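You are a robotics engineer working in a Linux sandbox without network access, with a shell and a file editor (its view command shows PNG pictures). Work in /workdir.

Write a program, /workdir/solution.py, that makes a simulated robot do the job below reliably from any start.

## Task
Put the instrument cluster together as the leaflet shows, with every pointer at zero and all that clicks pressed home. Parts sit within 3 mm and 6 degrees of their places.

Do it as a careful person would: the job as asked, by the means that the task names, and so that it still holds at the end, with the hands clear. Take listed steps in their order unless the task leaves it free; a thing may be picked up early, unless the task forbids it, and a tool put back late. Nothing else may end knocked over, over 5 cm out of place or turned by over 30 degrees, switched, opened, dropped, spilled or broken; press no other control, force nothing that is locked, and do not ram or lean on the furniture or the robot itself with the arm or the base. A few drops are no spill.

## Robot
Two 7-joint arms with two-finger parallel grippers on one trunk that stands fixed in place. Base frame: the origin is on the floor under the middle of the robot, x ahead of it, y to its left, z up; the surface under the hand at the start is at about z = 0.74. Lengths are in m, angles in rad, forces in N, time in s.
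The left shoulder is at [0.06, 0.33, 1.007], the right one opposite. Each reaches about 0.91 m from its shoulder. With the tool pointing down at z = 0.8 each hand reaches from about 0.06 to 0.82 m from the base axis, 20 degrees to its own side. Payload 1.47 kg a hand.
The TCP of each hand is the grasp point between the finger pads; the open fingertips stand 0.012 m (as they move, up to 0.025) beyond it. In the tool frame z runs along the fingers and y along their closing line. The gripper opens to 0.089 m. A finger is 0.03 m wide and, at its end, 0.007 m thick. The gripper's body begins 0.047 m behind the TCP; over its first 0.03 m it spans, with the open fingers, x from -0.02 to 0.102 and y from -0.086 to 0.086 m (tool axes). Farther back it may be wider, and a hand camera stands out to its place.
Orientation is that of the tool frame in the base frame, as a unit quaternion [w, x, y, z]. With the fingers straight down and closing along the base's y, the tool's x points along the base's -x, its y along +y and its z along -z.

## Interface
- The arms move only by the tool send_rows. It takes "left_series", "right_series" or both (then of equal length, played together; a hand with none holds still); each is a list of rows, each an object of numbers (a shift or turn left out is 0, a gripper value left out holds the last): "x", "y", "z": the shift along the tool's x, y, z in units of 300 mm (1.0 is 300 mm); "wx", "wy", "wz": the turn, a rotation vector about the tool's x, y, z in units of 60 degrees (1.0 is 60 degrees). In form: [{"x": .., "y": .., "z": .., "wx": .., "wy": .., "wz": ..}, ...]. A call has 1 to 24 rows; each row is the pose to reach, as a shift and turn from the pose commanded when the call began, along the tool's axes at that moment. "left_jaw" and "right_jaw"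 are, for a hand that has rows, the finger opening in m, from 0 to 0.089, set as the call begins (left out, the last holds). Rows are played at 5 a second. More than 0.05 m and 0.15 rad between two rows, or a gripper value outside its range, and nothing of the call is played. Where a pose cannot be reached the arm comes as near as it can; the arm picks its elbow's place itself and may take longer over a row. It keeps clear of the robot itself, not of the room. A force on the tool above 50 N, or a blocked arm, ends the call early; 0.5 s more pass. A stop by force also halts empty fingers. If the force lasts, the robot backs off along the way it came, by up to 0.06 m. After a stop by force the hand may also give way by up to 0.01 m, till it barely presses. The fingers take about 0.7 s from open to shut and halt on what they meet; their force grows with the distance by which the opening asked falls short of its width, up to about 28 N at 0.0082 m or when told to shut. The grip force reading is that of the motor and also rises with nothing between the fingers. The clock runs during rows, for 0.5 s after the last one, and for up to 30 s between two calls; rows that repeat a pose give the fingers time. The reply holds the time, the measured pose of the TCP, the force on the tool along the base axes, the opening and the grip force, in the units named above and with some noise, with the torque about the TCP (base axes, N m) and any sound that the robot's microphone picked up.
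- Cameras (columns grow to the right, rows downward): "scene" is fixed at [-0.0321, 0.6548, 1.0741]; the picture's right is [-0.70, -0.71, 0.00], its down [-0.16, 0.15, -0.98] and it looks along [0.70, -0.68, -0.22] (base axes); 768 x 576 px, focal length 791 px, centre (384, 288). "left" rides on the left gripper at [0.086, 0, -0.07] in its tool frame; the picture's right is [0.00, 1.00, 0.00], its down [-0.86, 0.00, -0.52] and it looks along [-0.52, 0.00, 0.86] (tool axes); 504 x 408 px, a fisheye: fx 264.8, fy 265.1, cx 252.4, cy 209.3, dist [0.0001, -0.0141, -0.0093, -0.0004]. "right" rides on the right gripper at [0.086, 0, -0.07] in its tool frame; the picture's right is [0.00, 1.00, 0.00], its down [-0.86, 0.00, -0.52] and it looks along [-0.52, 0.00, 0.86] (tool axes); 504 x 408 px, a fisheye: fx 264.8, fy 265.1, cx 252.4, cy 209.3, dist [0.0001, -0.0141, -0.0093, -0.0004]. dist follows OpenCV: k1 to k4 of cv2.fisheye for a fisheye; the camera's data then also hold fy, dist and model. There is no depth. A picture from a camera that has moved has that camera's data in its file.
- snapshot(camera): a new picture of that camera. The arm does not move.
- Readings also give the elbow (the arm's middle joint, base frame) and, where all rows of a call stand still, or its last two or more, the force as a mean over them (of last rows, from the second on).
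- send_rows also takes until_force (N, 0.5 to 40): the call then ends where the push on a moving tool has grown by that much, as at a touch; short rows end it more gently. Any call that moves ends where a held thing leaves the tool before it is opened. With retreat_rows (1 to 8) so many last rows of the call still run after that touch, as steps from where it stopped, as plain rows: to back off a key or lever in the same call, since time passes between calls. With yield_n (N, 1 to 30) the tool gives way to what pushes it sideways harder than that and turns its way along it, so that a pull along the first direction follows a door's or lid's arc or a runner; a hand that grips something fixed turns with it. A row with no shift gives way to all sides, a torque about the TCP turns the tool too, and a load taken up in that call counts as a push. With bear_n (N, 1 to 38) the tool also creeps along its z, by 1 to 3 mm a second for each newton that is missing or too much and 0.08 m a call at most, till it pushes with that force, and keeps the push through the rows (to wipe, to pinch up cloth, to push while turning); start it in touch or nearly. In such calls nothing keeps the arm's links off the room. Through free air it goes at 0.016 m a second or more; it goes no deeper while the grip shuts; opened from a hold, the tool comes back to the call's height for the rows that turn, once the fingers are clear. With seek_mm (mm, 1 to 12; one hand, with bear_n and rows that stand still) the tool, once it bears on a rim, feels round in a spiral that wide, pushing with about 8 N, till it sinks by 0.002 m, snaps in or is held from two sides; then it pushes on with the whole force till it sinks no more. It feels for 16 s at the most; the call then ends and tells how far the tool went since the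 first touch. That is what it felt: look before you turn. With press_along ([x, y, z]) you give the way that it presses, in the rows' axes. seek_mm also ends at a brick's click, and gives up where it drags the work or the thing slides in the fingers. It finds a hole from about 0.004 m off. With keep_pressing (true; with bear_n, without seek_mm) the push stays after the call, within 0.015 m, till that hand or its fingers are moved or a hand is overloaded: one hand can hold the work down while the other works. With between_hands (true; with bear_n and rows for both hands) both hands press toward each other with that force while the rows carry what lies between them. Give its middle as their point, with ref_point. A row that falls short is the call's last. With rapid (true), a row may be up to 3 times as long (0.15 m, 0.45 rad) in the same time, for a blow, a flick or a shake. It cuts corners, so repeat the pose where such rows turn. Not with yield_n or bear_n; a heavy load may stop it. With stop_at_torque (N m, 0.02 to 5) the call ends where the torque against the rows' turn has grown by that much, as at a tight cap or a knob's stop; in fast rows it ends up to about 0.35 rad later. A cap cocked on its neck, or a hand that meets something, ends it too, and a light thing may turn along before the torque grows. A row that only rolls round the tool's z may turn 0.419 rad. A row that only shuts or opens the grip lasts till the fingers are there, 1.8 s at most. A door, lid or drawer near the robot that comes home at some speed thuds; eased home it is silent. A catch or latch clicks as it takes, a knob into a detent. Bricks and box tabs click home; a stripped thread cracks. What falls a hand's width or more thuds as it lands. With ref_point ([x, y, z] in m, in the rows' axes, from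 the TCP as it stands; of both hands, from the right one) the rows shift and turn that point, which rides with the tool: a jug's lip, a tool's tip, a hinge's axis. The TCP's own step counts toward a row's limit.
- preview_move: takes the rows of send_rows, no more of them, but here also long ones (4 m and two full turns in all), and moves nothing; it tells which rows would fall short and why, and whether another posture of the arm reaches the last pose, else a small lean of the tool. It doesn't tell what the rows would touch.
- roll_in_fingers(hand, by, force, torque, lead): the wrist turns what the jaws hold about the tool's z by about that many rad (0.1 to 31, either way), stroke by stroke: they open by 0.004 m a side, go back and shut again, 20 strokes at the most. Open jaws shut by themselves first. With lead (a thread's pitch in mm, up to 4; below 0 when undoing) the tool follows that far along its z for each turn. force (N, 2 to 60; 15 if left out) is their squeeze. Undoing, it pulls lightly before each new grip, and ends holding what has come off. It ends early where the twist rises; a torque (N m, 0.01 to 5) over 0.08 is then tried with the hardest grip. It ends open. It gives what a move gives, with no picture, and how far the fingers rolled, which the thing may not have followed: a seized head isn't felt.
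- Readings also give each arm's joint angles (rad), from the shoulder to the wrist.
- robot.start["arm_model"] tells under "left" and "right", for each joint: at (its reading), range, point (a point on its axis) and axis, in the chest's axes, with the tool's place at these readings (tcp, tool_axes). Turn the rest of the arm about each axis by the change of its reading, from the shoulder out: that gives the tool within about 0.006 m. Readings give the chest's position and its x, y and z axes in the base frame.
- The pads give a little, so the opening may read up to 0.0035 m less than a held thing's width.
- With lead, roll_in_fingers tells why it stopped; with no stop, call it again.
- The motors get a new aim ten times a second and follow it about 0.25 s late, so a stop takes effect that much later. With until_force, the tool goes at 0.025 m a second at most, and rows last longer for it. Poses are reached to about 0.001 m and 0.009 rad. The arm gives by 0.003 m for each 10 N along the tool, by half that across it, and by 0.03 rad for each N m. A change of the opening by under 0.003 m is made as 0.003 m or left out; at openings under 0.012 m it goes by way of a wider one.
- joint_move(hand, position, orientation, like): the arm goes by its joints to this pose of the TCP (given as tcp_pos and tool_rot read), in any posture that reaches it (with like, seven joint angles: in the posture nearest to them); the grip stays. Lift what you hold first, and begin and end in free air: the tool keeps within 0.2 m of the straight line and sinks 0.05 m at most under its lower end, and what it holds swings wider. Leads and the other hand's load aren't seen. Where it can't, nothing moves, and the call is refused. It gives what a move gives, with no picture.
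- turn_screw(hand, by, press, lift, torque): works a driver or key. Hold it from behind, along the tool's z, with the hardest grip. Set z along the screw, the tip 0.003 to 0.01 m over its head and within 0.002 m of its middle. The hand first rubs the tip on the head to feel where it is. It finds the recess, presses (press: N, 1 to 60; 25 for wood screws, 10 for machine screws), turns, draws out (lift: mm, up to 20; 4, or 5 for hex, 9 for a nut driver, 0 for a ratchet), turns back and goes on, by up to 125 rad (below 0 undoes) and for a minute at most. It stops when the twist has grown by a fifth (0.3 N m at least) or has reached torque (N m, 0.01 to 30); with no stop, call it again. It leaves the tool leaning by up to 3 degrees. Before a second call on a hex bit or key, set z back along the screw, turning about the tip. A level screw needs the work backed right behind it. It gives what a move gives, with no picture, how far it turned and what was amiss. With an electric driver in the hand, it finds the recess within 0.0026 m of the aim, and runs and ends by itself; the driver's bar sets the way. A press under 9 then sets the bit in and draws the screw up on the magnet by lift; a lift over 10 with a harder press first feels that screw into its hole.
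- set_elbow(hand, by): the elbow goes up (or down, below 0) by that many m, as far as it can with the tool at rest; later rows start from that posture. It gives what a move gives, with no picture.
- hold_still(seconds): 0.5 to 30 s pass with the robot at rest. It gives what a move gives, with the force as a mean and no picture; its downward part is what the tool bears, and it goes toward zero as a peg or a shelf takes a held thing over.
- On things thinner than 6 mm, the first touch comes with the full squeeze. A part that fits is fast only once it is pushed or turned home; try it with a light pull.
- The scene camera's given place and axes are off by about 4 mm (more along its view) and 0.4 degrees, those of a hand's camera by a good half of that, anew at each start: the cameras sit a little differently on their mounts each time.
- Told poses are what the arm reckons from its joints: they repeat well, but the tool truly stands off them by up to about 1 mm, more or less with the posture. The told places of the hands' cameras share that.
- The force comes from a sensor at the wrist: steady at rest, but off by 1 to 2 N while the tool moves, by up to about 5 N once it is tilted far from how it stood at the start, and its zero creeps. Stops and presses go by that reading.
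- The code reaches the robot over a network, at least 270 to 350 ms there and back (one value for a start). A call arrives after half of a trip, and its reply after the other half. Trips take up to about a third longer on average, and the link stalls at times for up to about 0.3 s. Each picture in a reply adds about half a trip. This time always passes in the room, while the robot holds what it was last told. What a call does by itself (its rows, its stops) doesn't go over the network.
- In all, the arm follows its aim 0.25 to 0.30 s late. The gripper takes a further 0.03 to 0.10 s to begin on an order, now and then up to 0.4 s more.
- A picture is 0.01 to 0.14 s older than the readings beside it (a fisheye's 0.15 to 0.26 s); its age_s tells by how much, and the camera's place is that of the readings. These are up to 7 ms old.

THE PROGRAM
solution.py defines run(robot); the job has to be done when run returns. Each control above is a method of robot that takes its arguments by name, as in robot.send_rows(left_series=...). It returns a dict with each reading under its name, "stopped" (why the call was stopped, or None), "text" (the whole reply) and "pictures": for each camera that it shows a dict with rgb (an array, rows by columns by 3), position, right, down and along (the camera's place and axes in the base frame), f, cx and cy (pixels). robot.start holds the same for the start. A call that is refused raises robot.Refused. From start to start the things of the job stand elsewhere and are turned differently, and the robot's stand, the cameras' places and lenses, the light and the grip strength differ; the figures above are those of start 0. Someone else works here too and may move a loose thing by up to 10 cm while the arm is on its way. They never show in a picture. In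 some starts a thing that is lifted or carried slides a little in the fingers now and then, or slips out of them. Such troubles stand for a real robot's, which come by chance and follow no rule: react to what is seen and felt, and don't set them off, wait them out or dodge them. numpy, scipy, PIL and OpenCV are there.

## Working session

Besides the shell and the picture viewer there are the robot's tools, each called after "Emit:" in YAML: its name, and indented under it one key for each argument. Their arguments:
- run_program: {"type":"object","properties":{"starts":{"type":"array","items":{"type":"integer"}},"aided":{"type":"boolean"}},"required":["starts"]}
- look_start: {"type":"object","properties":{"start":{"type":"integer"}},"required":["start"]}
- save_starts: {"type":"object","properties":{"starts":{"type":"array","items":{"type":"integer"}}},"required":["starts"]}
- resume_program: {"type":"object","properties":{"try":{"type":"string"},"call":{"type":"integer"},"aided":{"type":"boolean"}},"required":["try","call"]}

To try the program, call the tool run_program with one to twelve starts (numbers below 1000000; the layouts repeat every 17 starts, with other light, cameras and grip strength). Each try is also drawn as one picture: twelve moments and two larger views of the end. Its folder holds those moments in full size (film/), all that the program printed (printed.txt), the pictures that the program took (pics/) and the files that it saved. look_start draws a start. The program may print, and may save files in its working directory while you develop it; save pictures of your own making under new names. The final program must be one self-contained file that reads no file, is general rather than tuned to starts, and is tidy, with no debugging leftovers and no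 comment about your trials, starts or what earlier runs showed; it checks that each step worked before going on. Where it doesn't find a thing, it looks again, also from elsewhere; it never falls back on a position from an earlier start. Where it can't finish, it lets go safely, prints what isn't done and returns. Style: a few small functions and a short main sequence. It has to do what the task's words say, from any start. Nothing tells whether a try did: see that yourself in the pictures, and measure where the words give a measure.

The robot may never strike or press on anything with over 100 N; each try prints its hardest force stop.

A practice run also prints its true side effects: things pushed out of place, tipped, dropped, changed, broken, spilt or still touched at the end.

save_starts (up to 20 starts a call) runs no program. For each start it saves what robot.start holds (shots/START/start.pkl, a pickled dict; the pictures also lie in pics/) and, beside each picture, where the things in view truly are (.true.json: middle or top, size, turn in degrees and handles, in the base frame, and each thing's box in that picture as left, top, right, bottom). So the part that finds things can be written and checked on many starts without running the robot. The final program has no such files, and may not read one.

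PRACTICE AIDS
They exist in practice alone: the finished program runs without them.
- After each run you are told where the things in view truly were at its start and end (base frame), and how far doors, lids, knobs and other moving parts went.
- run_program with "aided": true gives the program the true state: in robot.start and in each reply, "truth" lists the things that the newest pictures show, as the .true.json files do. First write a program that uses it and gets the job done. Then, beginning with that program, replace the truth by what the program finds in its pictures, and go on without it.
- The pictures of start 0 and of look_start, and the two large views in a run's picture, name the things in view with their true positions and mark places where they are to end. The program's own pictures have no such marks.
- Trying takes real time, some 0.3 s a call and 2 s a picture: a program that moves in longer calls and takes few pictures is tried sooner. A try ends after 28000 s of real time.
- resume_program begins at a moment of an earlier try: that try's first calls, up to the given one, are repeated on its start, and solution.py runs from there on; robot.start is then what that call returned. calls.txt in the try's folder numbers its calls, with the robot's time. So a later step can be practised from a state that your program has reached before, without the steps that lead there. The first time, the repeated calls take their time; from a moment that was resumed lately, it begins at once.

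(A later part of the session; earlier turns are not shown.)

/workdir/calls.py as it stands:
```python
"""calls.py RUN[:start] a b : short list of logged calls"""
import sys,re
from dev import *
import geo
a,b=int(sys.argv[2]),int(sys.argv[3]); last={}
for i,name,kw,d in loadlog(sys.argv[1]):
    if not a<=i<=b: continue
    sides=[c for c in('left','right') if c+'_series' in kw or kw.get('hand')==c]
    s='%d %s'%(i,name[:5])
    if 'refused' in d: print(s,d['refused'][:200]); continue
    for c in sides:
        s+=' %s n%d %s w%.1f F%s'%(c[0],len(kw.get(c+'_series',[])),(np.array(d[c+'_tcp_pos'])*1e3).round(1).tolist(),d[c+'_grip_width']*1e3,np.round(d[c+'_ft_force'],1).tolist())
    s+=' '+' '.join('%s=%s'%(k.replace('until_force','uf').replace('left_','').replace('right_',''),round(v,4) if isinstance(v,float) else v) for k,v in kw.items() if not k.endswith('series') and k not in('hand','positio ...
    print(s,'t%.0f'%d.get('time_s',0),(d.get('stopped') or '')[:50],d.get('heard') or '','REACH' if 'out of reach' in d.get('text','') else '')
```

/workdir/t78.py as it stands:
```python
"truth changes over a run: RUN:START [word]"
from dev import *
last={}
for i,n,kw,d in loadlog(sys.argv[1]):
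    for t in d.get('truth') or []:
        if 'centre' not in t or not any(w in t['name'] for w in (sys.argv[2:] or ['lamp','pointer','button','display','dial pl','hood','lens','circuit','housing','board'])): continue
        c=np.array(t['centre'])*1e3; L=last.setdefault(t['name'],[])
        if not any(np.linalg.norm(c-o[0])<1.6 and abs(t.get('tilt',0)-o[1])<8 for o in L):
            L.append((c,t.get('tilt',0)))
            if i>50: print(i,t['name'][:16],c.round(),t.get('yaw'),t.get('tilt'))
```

```bash
cd /workdir && python3 t78.py 38:104 hood housing 'small blue' | head -70; echo; python3 t78.py 38:84 hood housing | head -60; python3 calls.py 38:104 588 615 | cut -c1-140
```

```text
666 black cluster ho [ 545. -377.  780.] -80.0 0
667 black cluster ho [ 545. -377.  851.] -80.0 0
669 black cluster ho [552. -26. 851.] -90.0 0
670 black cluster ho [552. -27. 834.] -90.0 1
672 black cluster ho [552. -27. 800.] -90.0 1
674 black cluster ho [552. -27. 796.] -90.0 1
675 black cluster ho [553. -25. 794.] -90.0 0
676 black cluster ho [552. -26. 790.] -90.0 0
684 black cluster ho [552. -26. 793.] -90.0 1
692 black cluster ho [552. -26. 786.] -90.0 1
722 black cluster ho [551. -26. 806.] -90.0 1
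723 black cluster ho [552. -26. 853.] -90.0 1
739 black cluster ho [551. -25. 794.] -90.0 1
755 black cluster ho [550. -26. 791.] -90.0 1
761 black cluster ho [553. -25. 791.] -90.0 1
772 black cluster ho [553. -27. 791.] -90.0 1
776 black cluster ho [552. -27. 788.] -90.0 1
807 black cluster ho [552. -27. 807.] -90.0 1
1120 black cluster ho [554. -27. 788.] -89.0 3
1121 black cluster ho [553. -27. 803.] -89.0 7
1121 cluster housing [552. -30. 768.] -90.0 5
1122 black cluster ho [550. -24. 849.] -87.0 8
1124 black cluster ho [552. -31. 838.] -90.0 8
1126 black cluster ho [552. -31. 801.] -90.0 5
1128 black cluster ho [553. -31. 798.] -90.0 5
1129 black cluster ho [552. -31. 795.] -90.0 5
1136 black cluster ho [552. -31. 793.] -90.0 4
1137 black cluster ho [552. -31. 791.] -90.0 4
1142 black cluster ho [552. -32. 789.] -90.0 1
1143 black cluster ho [552. -30. 786.] -90.0 1
1164 black cluster ho [552. -31. 804.] -90.0 0
1165 black cluster ho [551. -31. 851.] -90.0 0
1167 black cluster ho [553. -26. 833.] -90.0 1
1198 black cluster ho [551. -25. 792.] -90.0 1
1221 black cluster ho [553. -26. 806.] -90.0 1

643 black cluster ho [ 446. -438.  780.] 108.0 0
644 black cluster ho [ 446. -439.  846.] 108.0 2
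646 black cluster ho [452. -28. 845.] 90.0 3
647 black cluster ho [451. -29. 831.] 90.0 3
649 black cluster ho [452. -29. 795.] 90.0 1
651 black cluster ho [452. -29. 792.] 89.0 1
652 black cluster ho [452. -30. 789.] 90.0 1
653 black cluster ho [453. -29. 785.] 90.0 0
656 black cluster ho [453. -29. 787.] 90.0 1
661 black cluster ho [452. -28. 789.] 90.0 1
681 black cluster ho [451. -27. 790.] 90.0 0
689 black cluster ho [451. -29. 788.] 89.0 2
693 black cluster ho [452. -27. 787.] 90.0 1
697 black cluster ho [451. -26. 792.] 90.0 0
702 black cluster ho [449. -30. 794.] 89.0 1
704 black cluster ho [451. -29. 790.] 90.0 0
716 cluster housing [452. -29. 764.] -90.0 1
726 black cluster ho [449. -28. 791.] 89.0 0
727 black cluster ho [450. -28. 789.] 89.0 0
731 black cluster ho [452. -27. 793.] 89.0 1
736 black cluster ho [454. -30. 792.] 89.0 0
737 black cluster ho [454. -28. 789.] 90.0 1
742 black cluster ho [451. -31. 790.] 90.0 1
744 black cluster ho [452. -30. 786.] 90.0 0
760 black cluster ho [450. -30. 789.] 90.0 1
762 black cluster ho [452. -31. 793.] 90.0 1
777 black cluster ho [451. -28. 848.] 90.0 0
778 black cluster ho [ 445. -439.  848.] 108.0 0
779 black cluster ho [ 445. -439.  794.] 108.0 0
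891 black cluster ho [ 445. -440.  851.] 108.0 0
893 black cluster ho [452. -29. 850.] 90.0 1
894 black cluster ho [452. -29. 834.] 90.0 1
896 black cluster ho [452. -29. 800.] 90.0 0
969 black cluster ho [452. -30. 784.] 90.0 0
588 send_ l n1 [552.1, -133.9, 874.3] w30.0 F[-0.2, -1.2, -0.1]  t1087   
589 joint l n0 [394.1, 499.8, 944.4] w30.0 F[-0.3, -1.1, -0.6]  t1091   
590 send_ l n2 [392.6, 500.4, 945.5] w30.0 F[-0.2, -0.8, 0.0]  t1092   
591 send_ r n1 [393.4, -500.0, 945.0] w60.0 F[-0.2, 0.3, -0.6] jaw=0.06 t1094   
592 joint r n0 [460.9, -98.9, 880.4] w60.0 F[-0.1, 0.1, -0.4]  t1096   
593 send_ r n2 [461.6, -100.1, 881.7] w60.0 F[-0.5, -0.1, -0.2]  t1097   
594 snaps camera=right t0   
595 send_ r n5 [541.3, -98.9, 879.8] w60.0 F[-0.3, -0.1, -0.4] jaw=0.06 t1100   
596 snaps camera=right t0   
597 send_ r n1 [541.1, -98.9, 879.9] w60.0 F[-0.3, 0.0, -0.3] jaw=0.06 t1102   
598 joint r n0 [469.1, -351.3, 875.2] w60.0 F[-0.4, -0.1, -0.2]  t1104   
599 send_ r n2 [468.8, -351.0, 871.5] w60.0 F[-0.3, 0.2, -0.1]  t1105   
600 snaps camera=right t0   
601 send_ r n6 [484.1, -429.6, 872.4] w60.0 F[-0.5, 0.1, -0.3] jaw=0.06 t1108   
602 snaps camera=right t0   
603 send_ r n1 [483.8, -429.7, 875.7] w21.3 F[-0.2, 0.2, -0.5] jaw=0.021 t1111   
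604 joint r n0 [494.4, -386.4, 875.4] w21.3 F[-0.4, 0.0, -0.4]  t1114   
605 send_ r n4 [493.8, -386.0, 811.2] w21.3 F[-0.3, 0.0, -0.1]  t1115   
606 snaps camera=right t0   
607 send_ r n5 [494.7, -386.4, 799.9] w21.3 F[-0.2, 0.1, -0.6] uf=4 t1118   
608 send_ r n2 [494.5, -386.8, 799.0] w21.3 F[-0.2, 0.0, -0.4] uf=4 t1119   
609 send_ r n9 [494.2, -386.3, 783.4] w21.3 F[-0.3, 0.1, -0.3] uf=4 t1122   
610 send_ r n2 [494.2, -386.3, 783.6] w6.9 F[-1.4, 0.8, 1.3] jaw=0.0 t1123   
611 send_ r n3 [494.4, -386.5, 803.7] w0.0 F[-0.2, 0.1, 0.1]  t1125 stopped in row 3 (right hand): the held thing left  
612 send_ l n2 [392.7, 500.2, 945.2] w30.0 F[-0.4, -0.8, -0.2]  t1126   
613 send_ r n3 [494.7, -386.3, 875.5] w0.0 F[-0.3, 0.0, -0.3]  t1128   
614 joint r n0 [392.4, -500.1, 944.5] w0.0 F[-0.1, 0.1, 0.0]  t1130   
615 send_ r n2 [393.8, -499.9, 944.5] w0.0 F[-0.3, 0.3, -0.3]  t1131   
```

```bash
cd /workdir; wc -l src/*; cat src/10_base.py src/15_shapes.py
```

```text
  114 src/10_base.py
  245 src/15_shapes.py
  303 src/20_vision.py
  205 src/30_hand.py
  200 src/40_bench.py
  395 src/50_handling.py
  157 src/55_lens.py
  257 src/60_steps.py
 1876 total
"""Puts the instrument cluster together in the order of the leaflet.

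Poses are 4x4 matrices. Part frames have x to the right and y to the rear of the
finished cluster and z up; their measures are given in mm.
"""
from collections import namedtuple
from functools import lru_cache, partial
from itertools import product

import cv2
import numpy as np
from scipy.spatial.transform import Rotation

MM = 1e-3


class Trouble(Exception):
    """A step did not work out."""


# ---------------------------------------------------------------- poses

def pose(position=(0, 0, 0), rotation=np.eye(3)):
    T = np.eye(4)
    T[:3, :3], T[:3, 3] = rotation, position
    return T


def shift(x=0.0, y=0.0, z=0.0):
    """A shift in mm."""
    return pose(np.array([x, y, z]) * MM)


def spin(vector):
    """A turn by a rotation vector in rad."""
    return pose(rotation=cv2.Rodrigues(np.array(vector, float))[0])


def turn(x=0.0, y=0.0, z=0.0):
    """A turn by a rotation vector in degrees."""
    return spin(np.radians([x, y, z]))


def inv(T):
    return pose(-T[:3, :3].T @ T[:3, 3], T[:3, :3].T)


def apply(T, points):
    return np.asarray(points) @ T[:3, :3].T + T[:3, 3]


def rotvec(T):
    return Rotation.from_matrix(T[:3, :3]).as_rotvec()


def unit(v):
    return v / (np.linalg.norm(v, axis=-1, keepdims=True) + 1e-12)


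def grid(xs, ys):
    """Points in the plane z = 0, rows by columns, from coordinates in mm."""
    return np.stack(np.broadcast_arrays(xs[None], ys[:, None], 0.0), -1) * MM


def heading(T):
    return np.degrees(np.arctan2(T[1, 0], T[0, 0]))


def tilt(T):
    return np.degrees(np.arccos(np.clip(T[2, 2], -1, 1)))


def level(T):
    return pose(T[:3, 3]) @ turn(z=heading(T))


def apart(A, B):
    """The distance in mm and the angle in degrees between two poses."""
    return np.linalg.norm(A[:3, 3] - B[:3, 3]) / MM, np.degrees(np.linalg.norm(rotvec(inv(A) @ B)))


def blend(A, B, t):
    T = A @ spin(rotvec(inv(A) @ B) * t)
    T[:3, 3] = A[:3, 3] + t * (B[:3, 3] - A[:3, 3])
    return T


def sweep(A, B, roll):
    """Poses from A to B that turn about their own z the way round that comes nearest to roll (rad)."""
    D = inv(A) @ B
    twist = np.arctan2(D[1, 0] - D[0, 1], D[0, 0] + D[1, 1])
    twist += 2 * np.pi * round((roll - twist) / (2 * np.pi))
    return [blend(A, B @ spin((0, 0, -twist)), t) @ spin((0, 0, twist * t)) for t in np.linspace(0, 1, 4)]


DOWN = turn(y=180)
CAMERA = shift(85.6, 0, -69.9) @ turn(y=-31.15) @ turn(z=90)


def hand_at(position, yaw=0.0, lean=0.0):
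    """A tool pose pointing down; at yaw 0 its camera is on the robot's side, and lean tips it forward."""
    return pose(position) @ turn(z=yaw) @ turn(y=-lean) @ DOWN


def tip_length(width):
    """How far the fingertips stand beyond the TCP (mm) at this opening (mm)."""
    return np.sqrt(55 ** 2 - (width / 2 - 9) ** 2) - 29.0


def pinch(width, depth, yaw=0.0, offset=0.0, lean=0.0):
    """A tool pose that grips the origin, offset mm toward the camera and depth mm over the fingers' lowest corner."""
    a = np.radians(lean)
    beyond = (depth - (15.5 - np.sign(lean) * offset) * abs(np.sin(a))) / np.cos(a)
    return hand_at((0, 0, 0), yaw, lean) @ shift(-offset, 0, beyond - tip_length(width))


# ---------------------------------------------------------------- shapes

# A colour is u = log(red / green), v = log(blue / green), their tolerance and the range of log(green), all against
# white. Gloss and shade may stretch it along u, while v falls by slant.
Colour = namedtuple('Colour', 'u v tolerance dark light stretch slant', defaults=[1.0, 0.0])
BLUE, GREEN = Colour(-0.47, 0.41, 0.09, -2.0, 0.2), Colour(-0.52, -0.32, 0.22, -2.0, 0.2)
MINT, GLASS = Colour(-0.19, -0.07, 0.08, -1.2, 0.6), Colour(-0.29, 0.32, 0.08, -1.5, 0.2)
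WHITE, BLACK = Colour(-0.02, 0.02, 0.14, -0.1, 2.0), Colour(-0.03, 0.07, 0.25, -5.0, -0.75)
GREY, OLIVE = Colour(-0.04, 0.07, 0.1, -1.2, 0.3), Colour(-0.04, -0.2, 0.14, -1.4, 0.4)
COBALT, IVORY = Colour(-0.47, 0.57, 0.09, -2.5, 0.2, 3.5, 0.6), Colour(0.0, 0.01, 0.16, -0.5, 2.0)
RED, ORANGE = Colour(1.15, 0.0, 0.65, -3.0, 0.2), Colour(0.65, -0.1, 0.62, -1.5, 0.5)
AMBER, SLATE = Colour(0.18, -0.52, 0.28, -2.0, 0.5), Colour(-0.03, 0.07, 0.2, -5.0, -0.4)


def line(a, b, sign=0, step=4.0):
    """Edge samples: point, tangent and contrast (1: brighter on the tangent's left seen from above)."""
    a, b = np.array(a, float), np.array(b, float)
    n = max(2, int(np.linalg.norm(b - a) / step))
    t = np.linspace(0, 1, n + 2)[1:-1, None]
    return np.hstack([(a + t * (b - a)) * MM, np.tile([*unit(b - a), sign], (n, 1))])


def frame(x, y, z, w, h, sign=0, step=4.0):
    corners = [(x + i * w / 2, y + j * h / 2, z) for i, j in ((-1, -1), (1, -1), (1, 1), (-1, 1))]
    return np.vstack([line(corners[k - 1], corners[k], sign, step) for k in range(4)])


def ring(x, y, z, r, sign=0, n=16):
    a = np.arange(n) * 2 * np.pi / n
    c, s, one = np.cos(a), np.sin(a), np.ones(n)
    return np.stack([(x + r * c) * MM, (y + r * s) * MM, z * one * MM, -s, c, 0 * one, sign * one], 1)


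def slab(origin, rays, low, high, axis):
    along = np.where(np.abs(rays[..., axis]) < 1e-9, 1e-9, rays[..., axis])
    a, b = (low - origin[axis]) / along, (high - origin[axis]) / along
    return np.minimum(a, b), np.maximum(a, b)


class Box:
    def __init__(self, x, y, z, colour=None):
        self.low, self.high = np.sort([x, y, z], 1).T * MM
        self.colour, self.hull = colour, np.array([(a, b, c) for a in x for b in y for c in z]) * MM

    def span(self, origin, rays):
        """Where the rays enter and leave the solid."""
        enter, leave = zip(*(slab(origin, rays, self.low[k], self.high[k], k) for k in range(3)))
        return np.max(enter, 0), np.min(leave, 0)

    def outline(self, eye):
        (x0, y0, z0), (x1, y1, z1) = self.low / MM, self.high / MM
        return np.vstack([frame((x0 + x1) / 2, (y0 + y1) / 2, z, x1 - x0, y1 - y0, 0, 1.2) for z in (z0, z1)]
                         + [line((x, y, z0), (x, y, z1), 0, 1.2) for x in (x0, x1) for y in (y0, y1)])

    def gap(self, points):
        """The least sideways distance to points that the box comes to or passes when it moves along z."""
        points = points[points[:, 2] < self.high[2] + 0.7 * MM, :2]
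        outside = np.maximum(0, np.maximum(self.low[:2] - points, points - self.high[:2]))
        return np.hypot(*outside.T).min(initial=1.0) / MM


class Rod:
    """An upright cylinder."""

    def __init__(self, x, y, z, r, colour=None):
        self.centre, self.z, self.r = np.array([x, y]) * MM, np.array(z) * MM, r * MM
        self.colour, self.hull = colour, np.vstack([ring(x, y, end, r)[:, :3] for end in z])

    def span(self, origin, rays):
        o, d = origin[:2] - self.centre, rays[..., :2]
        a, b = d[..., 0] ** 2 + d[..., 1] ** 2 + 1e-14, d @ o
        square = b * b - a * (o @ o - self.r ** 2)
        root = np.sqrt(np.abs(square)) * np.sign(square)
        enter, leave = slab(origin, rays, *self.z, 2)
        return np.maximum((-b - root) / a, enter), np.minimum((-b + root) / a, leave)

    def outline(self, eye):
        (x, y), (z0, z1), r, way = self.centre / MM, self.z / MM, self.r / MM, eye[:2] - self.centre
        sides = np.arctan2(way[1], way[0]) + np.arccos(self.r / max(self.r, np.linalg.norm(way))) * np.array([-1, 1])
        flanks = zip(x + r * np.cos(sides), y + r * np.sin(sides))
        return np.vstack([ring(x, y, z, r, 0, int(6 * r)) for z in (z0, z1)]
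                         + [line((*p, z0), (*p, z1), 0, 1.0) for p in flanks])


class Shape:
    """Coloured solids.

    rests are the poses in which they lie over the ground, marks the edges that show them (else their
    outlines do), keys the colours by which they are found, flips the moves that are easy to mistake,
    and tips the degrees by which they may lie aslant.
    """

    def __init__(self, name, solids, rests=(), marks=(), keys=None, flips=(), tips=0.01):
        self.name, self.solids, self.rests, self.marks, self.tips = name, solids, rests, list(marks), tips
        self.hull = np.vstack([solid.hull for solid in solids])
        self.middle = (self.hull.min(0) + self.hull.max(0)) / 2
        self.radius = np.linalg.norm(self.hull - self.middle, axis=1).max()
        self.big, self.flips = self.radius > 0.05, [np.eye(4), *flips]
        self.colours = list(dict.fromkeys(solid.colour for solid in solids if solid.colour))
        self.keys = keys or self.colours

    def edges(self, eye):
        return np.vstack(self.marks or [solid.outline(eye) for solid in self.solids])

    def cast(self, eye, rays):
        """How far the rays go to the shape, and the number of the colour that they meet (-1: none)."""
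        depth, paint = np.full(rays.shape[:-1], np.inf), np.full(rays.shape[:-1], -1)
        for solid in self.solids:
            enter, leave = solid.span(eye, rays)
            first = (enter > 0) & (enter < leave) & (enter < depth)
            depth[first], paint[first] = enter[first], self.colours.index(solid.colour) if solid.colour else -1
        return depth, paint

    def hides(self, eye, points, margin=0.6 * MM):
        depth = np.linalg.norm(points - eye, axis=-1)
        rays, hidden = (points - eye) / depth[..., None], np.zeros(depth.shape, bool)
        for solid in self.solids:
            enter, leave = solid.span(eye, rays)
            hidden |= (enter > 0) & (np.minimum(leave, depth) - enter > margin)
        return hidden

    def gap(self, points):
        return min(solid.gap(points) for solid in self.solids)


def gripper_shape(width, grow=0.0):
    """The gripper in its tool frame, with the edges of the fingers that its camera sees."""
    h, t, g = width / 2, tip_length(width), grow
    solids, marks = [Box((-40, 38), (-54, 54), (-150, -44 + g)), Box((-58, 38), (-58, 58), (-150, -95)),
                     Box((38, 112), (-22, 22), (-110, -50))], []
    for s in (-1, 1):
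        solids += [Box((-15.5 - g, 15.5 + g), (s * (h - g), s * (h + 7 + g)), (t - 42, t + g)),
                   Box((-8 - g, 8 + g), (s * h, s * (h + 13 + g)), (t - 42, t - 9 + g)),
                   Box((-16 - g, 16 + g), (s * (h - g - 2), s * (h + 17 + g)), (-60, t - 41 + g)),
                   Box((-11 - g, 11 + g), (s * h, s * (h / 2 + 52 + g)), (-60, t - 46 + g))]
        marks += [line((15.25, s * (h + 7.3), t - 15), (15.25, s * (h + 7.3), t - 4), 0, 1.0),
                  line((-15.35, s * (h + 0.3), t - 19), (-15.35, s * (h + 0.3), t - 3), 0, 1.5),
                  line((-14, s * (h + 0.3), t - 1.2), (14, s * (h + 0.3), t - 1.2), 0, 2.0)]
    return Shape('gripper', solids, marks=marks)


def walls(x, y, z, thick, colour=None):
    return ([Box((-x, x), (s * y, s * (y - thick)), z, colour) for s in (-1, 1)]
            + [Box((s * x, s * (x - thick)), (-y, y), z, colour) for s in (-1, 1)])


def mirrored(*places):
    return [(s * x, y) for x, y in places for s in (-1, 1)]


def pointer_shape(name, radius, length):
    """The origin is on top of the hub, and the needle lies along x."""
    return Shape(name, [Rod(0, 0, (-10, 0), radius, BLACK), Box((radius, length), (-1.1, 1.1), (-6, -4.5), ORANGE)],
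                 [shift(z=10), shift(z=radius) @ spin((0, np.arcsin((radius - 1.1) / length), 0)) @ turn(x=90)],
                 flips=[shift(radius + length) @ turn(z=180)])


SOCKETS, SPINDLES = mirrored((21, 27), (79, -29)), mirrored((48, 6), (105, -2))
SLOT, STEM, ZERO = (0, -33), (108, -36), -135

HOUSING = Shape('housing', walls(128, 52, (-30, 0), 2, WHITE) + [Box((-126, 126), (-50, 50), (-30, -28), WHITE)],
                [shift(z=30)], [frame(0, 0, 0, 256, 104, 1), frame(0, 0, 0, 252, 100, -1)],
                flips=[shift(-18), shift(18)])
CIRCUIT = Shape('circuit board',
                [Box((-124, 124), (-48, 48), (-1.6, 0), GREEN), Rod(*STEM, (0, 50), 1.6)]
                + [Rod(*p, (0, 8), 14.4, WHITE) for p in SPINDLES] + [Rod(*p, (8, 26), 1.2) for p in SPINDLES],
                [shift(z=13.6)],
                [frame(0, 0, 0, 248, 96, step=8), frame(*SLOT, 0, 24.8, 3.7, -1, 3)]
                + [ring(*p, 0, 3.6, -1, 12) for p in SOCKETS] + [ring(*p, 8, 14.5, 1, 24) for p in SPINDLES],
                flips=[turn(z=180)], tips=1)
DIAL = Shape('dial plate',
             [Box((-124, 124), (-48, 48), (-2, 0), SLATE), Box((-14, 14), (29, 43), (0, 11), SLATE)]
             + [Box((x * 80, x * 100), (y * 38, y * 46), (-19, -2)) for x in (-1, 1) for y in (-1, 1)],
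             [shift(z=19)],
             [frame(0, 0, 0, 248, 96, step=6), frame(*SLOT, 0, 31.7, 13.7)]
             + [ring(*p, 0, r + d * 0.45, d, 24) for p, r in zip(SPINDLES, (37.75, 37.75, 16.75, 16.75))
                for d in (-1, 1)],
             flips=[turn(z=180)], tips=1)
SCALES = Shape('dial plate', DIAL.solids, marks=DIAL.marks[1:])
HOOD = Shape('hood', walls(131, 55, (-23, 0), 7, BLACK), [shift(z=23)],
             [frame(0, 0, z, w, h) for z, w, h in ((0, 262, 110), (0, 248, 96), (-23, 262, 110))],
             flips=[shift(-7), shift(7)], tips=2)
LENS = Shape('lens', [Box((-134, 134), (-58, 58), (-11, 0), GLASS), Rod(*STEM, (0, 0.3), 6.5, BLACK)], [shift(z=20)],
             [ring(*STEM, 0.3, 6.5, -1, 24), ring(*STEM, 0.3, 3.7, 1, 12), frame(0, 0, 0, 268, 116, 1, 8)],
             [GLASS], [turn(z=180), *(shift(x) @ turn(z=yaw) for x in (-12, 12) for yaw in (0, 180))])
LAMP = Shape('lamp', [Rod(0, 0, (-4.5, 0), 3.25, COBALT), Rod(0, 0, (0, 9), 5.7, COBALT),
                      Rod(0, 0, (9, 14), 2.5, IVORY)],
             [shift(z=5.75) @ turn(x=90), np.eye(4), shift(z=4.5), shift(z=14) @ turn(x=180)])
CASE, TONGUE = Box((-17, 17), (-8, 8), (0, 15), GREY), Box((-12, 12), (-1.5, 1.5), (-4.5, 0), BLACK)
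DISPLAY = Shape('display',
                [CASE, TONGUE, Box((-17, 17), (-7.9, 7.9), (15, 15.05), OLIVE),
                 Box((-15, 15), (-7.8, -6.6), (15, 15.1), AMBER)],
                [shift(z=8) @ turn(x=90), np.eye(4), shift(z=15) @ turn(x=180)],
                [CASE.outline(None), TONGUE.outline(None)], [GREY, OLIVE],
                [shift(z=7.5) @ turn(x=x) @ turn(z=z) @ shift(z=-7.5)
                 for x in range(0, 360, 90) for z in (0, 180)][1:], tips=15)
BUTTON = Shape('button', [Rod(0, 0, (-13, 0), 4.7, RED), Rod(0, 0, (-13, -1), 5.4, RED)],
               [shift(z=13), shift(z=5.4) @ turn(x=90)])
LONG, SHORT = pointer_shape('long pointer', 7, 35), pointer_shape('short pointer', 5.5, 16)
HOLLOW = (LONG, SHORT, BUTTON)

# In the housing, the dial plate's outer edge is easily mistaken for the rim; on that plate, a hub hardly shows.
AS_FITTED = {DIAL: SCALES}
ON_PLATE = {shape: Shape(shape.name, shape.solids, shape.rests, keys=[ORANGE]) for shape in (LONG, SHORT)}

# The kit board has the frame of the housing that stands on it; the leaflet leans back from its foot.
BOARD = Shape('kit board', [Box((-423, 147), (-93, 217), (-38, -30)), Box((-407.8, -196.2), (36, 68), (-30, -24))]
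              + [Box((x * 58, x * 66), (104, 196), (-30, -18)) for x in (-1, 1)]
              + [Box((x * 110, x * 137), (y * 35, y * 60), (-30, -16)) for x in (-1, 1) for y in (-1, 1)]
              + [Rod(-200 - 54 * k, 0, (-30, -24), 7) for k in range(4)] + [Rod(-200, -55, (-30, -24), 3)])
FOOT = Shape('leaflet', [Box((-210, 210), (0, 30), (0, 1), WHITE), Box((-210, 210), (-20, 0), (0, 1), MINT)],
             [shift(z=-8)])
LEAFLET = Shape('leaflet', [Box((-225, 225), (-3, 10), (0, 330))])


class Part:
    """A shape at a pose."""

    def __init__(self, shape, where):
        self.shape, self.pose = shape, where

    @property
    def middle(self):
        return apply(self.pose, self.shape.middle)

    @property
    def upright(self):
        return tilt(self.pose) < 30

    @property
    def inverted(self):
        return tilt(self.pose) > 135

    @property
    def bottom(self):
        return apply(self.pose, self.shape.hull)[:, 2].min()

    def same(self, other):
        return (self.overlaps(other, 0.4) and self.upright == other.upright
                and abs(self.middle[2] - other.middle[2]) < 3 * MM)

    def overlaps(self, other, share):
        return np.linalg.norm((self.middle - other.middle)[:2]) < share * max(self.shape.radius, other.shape.radius)
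```

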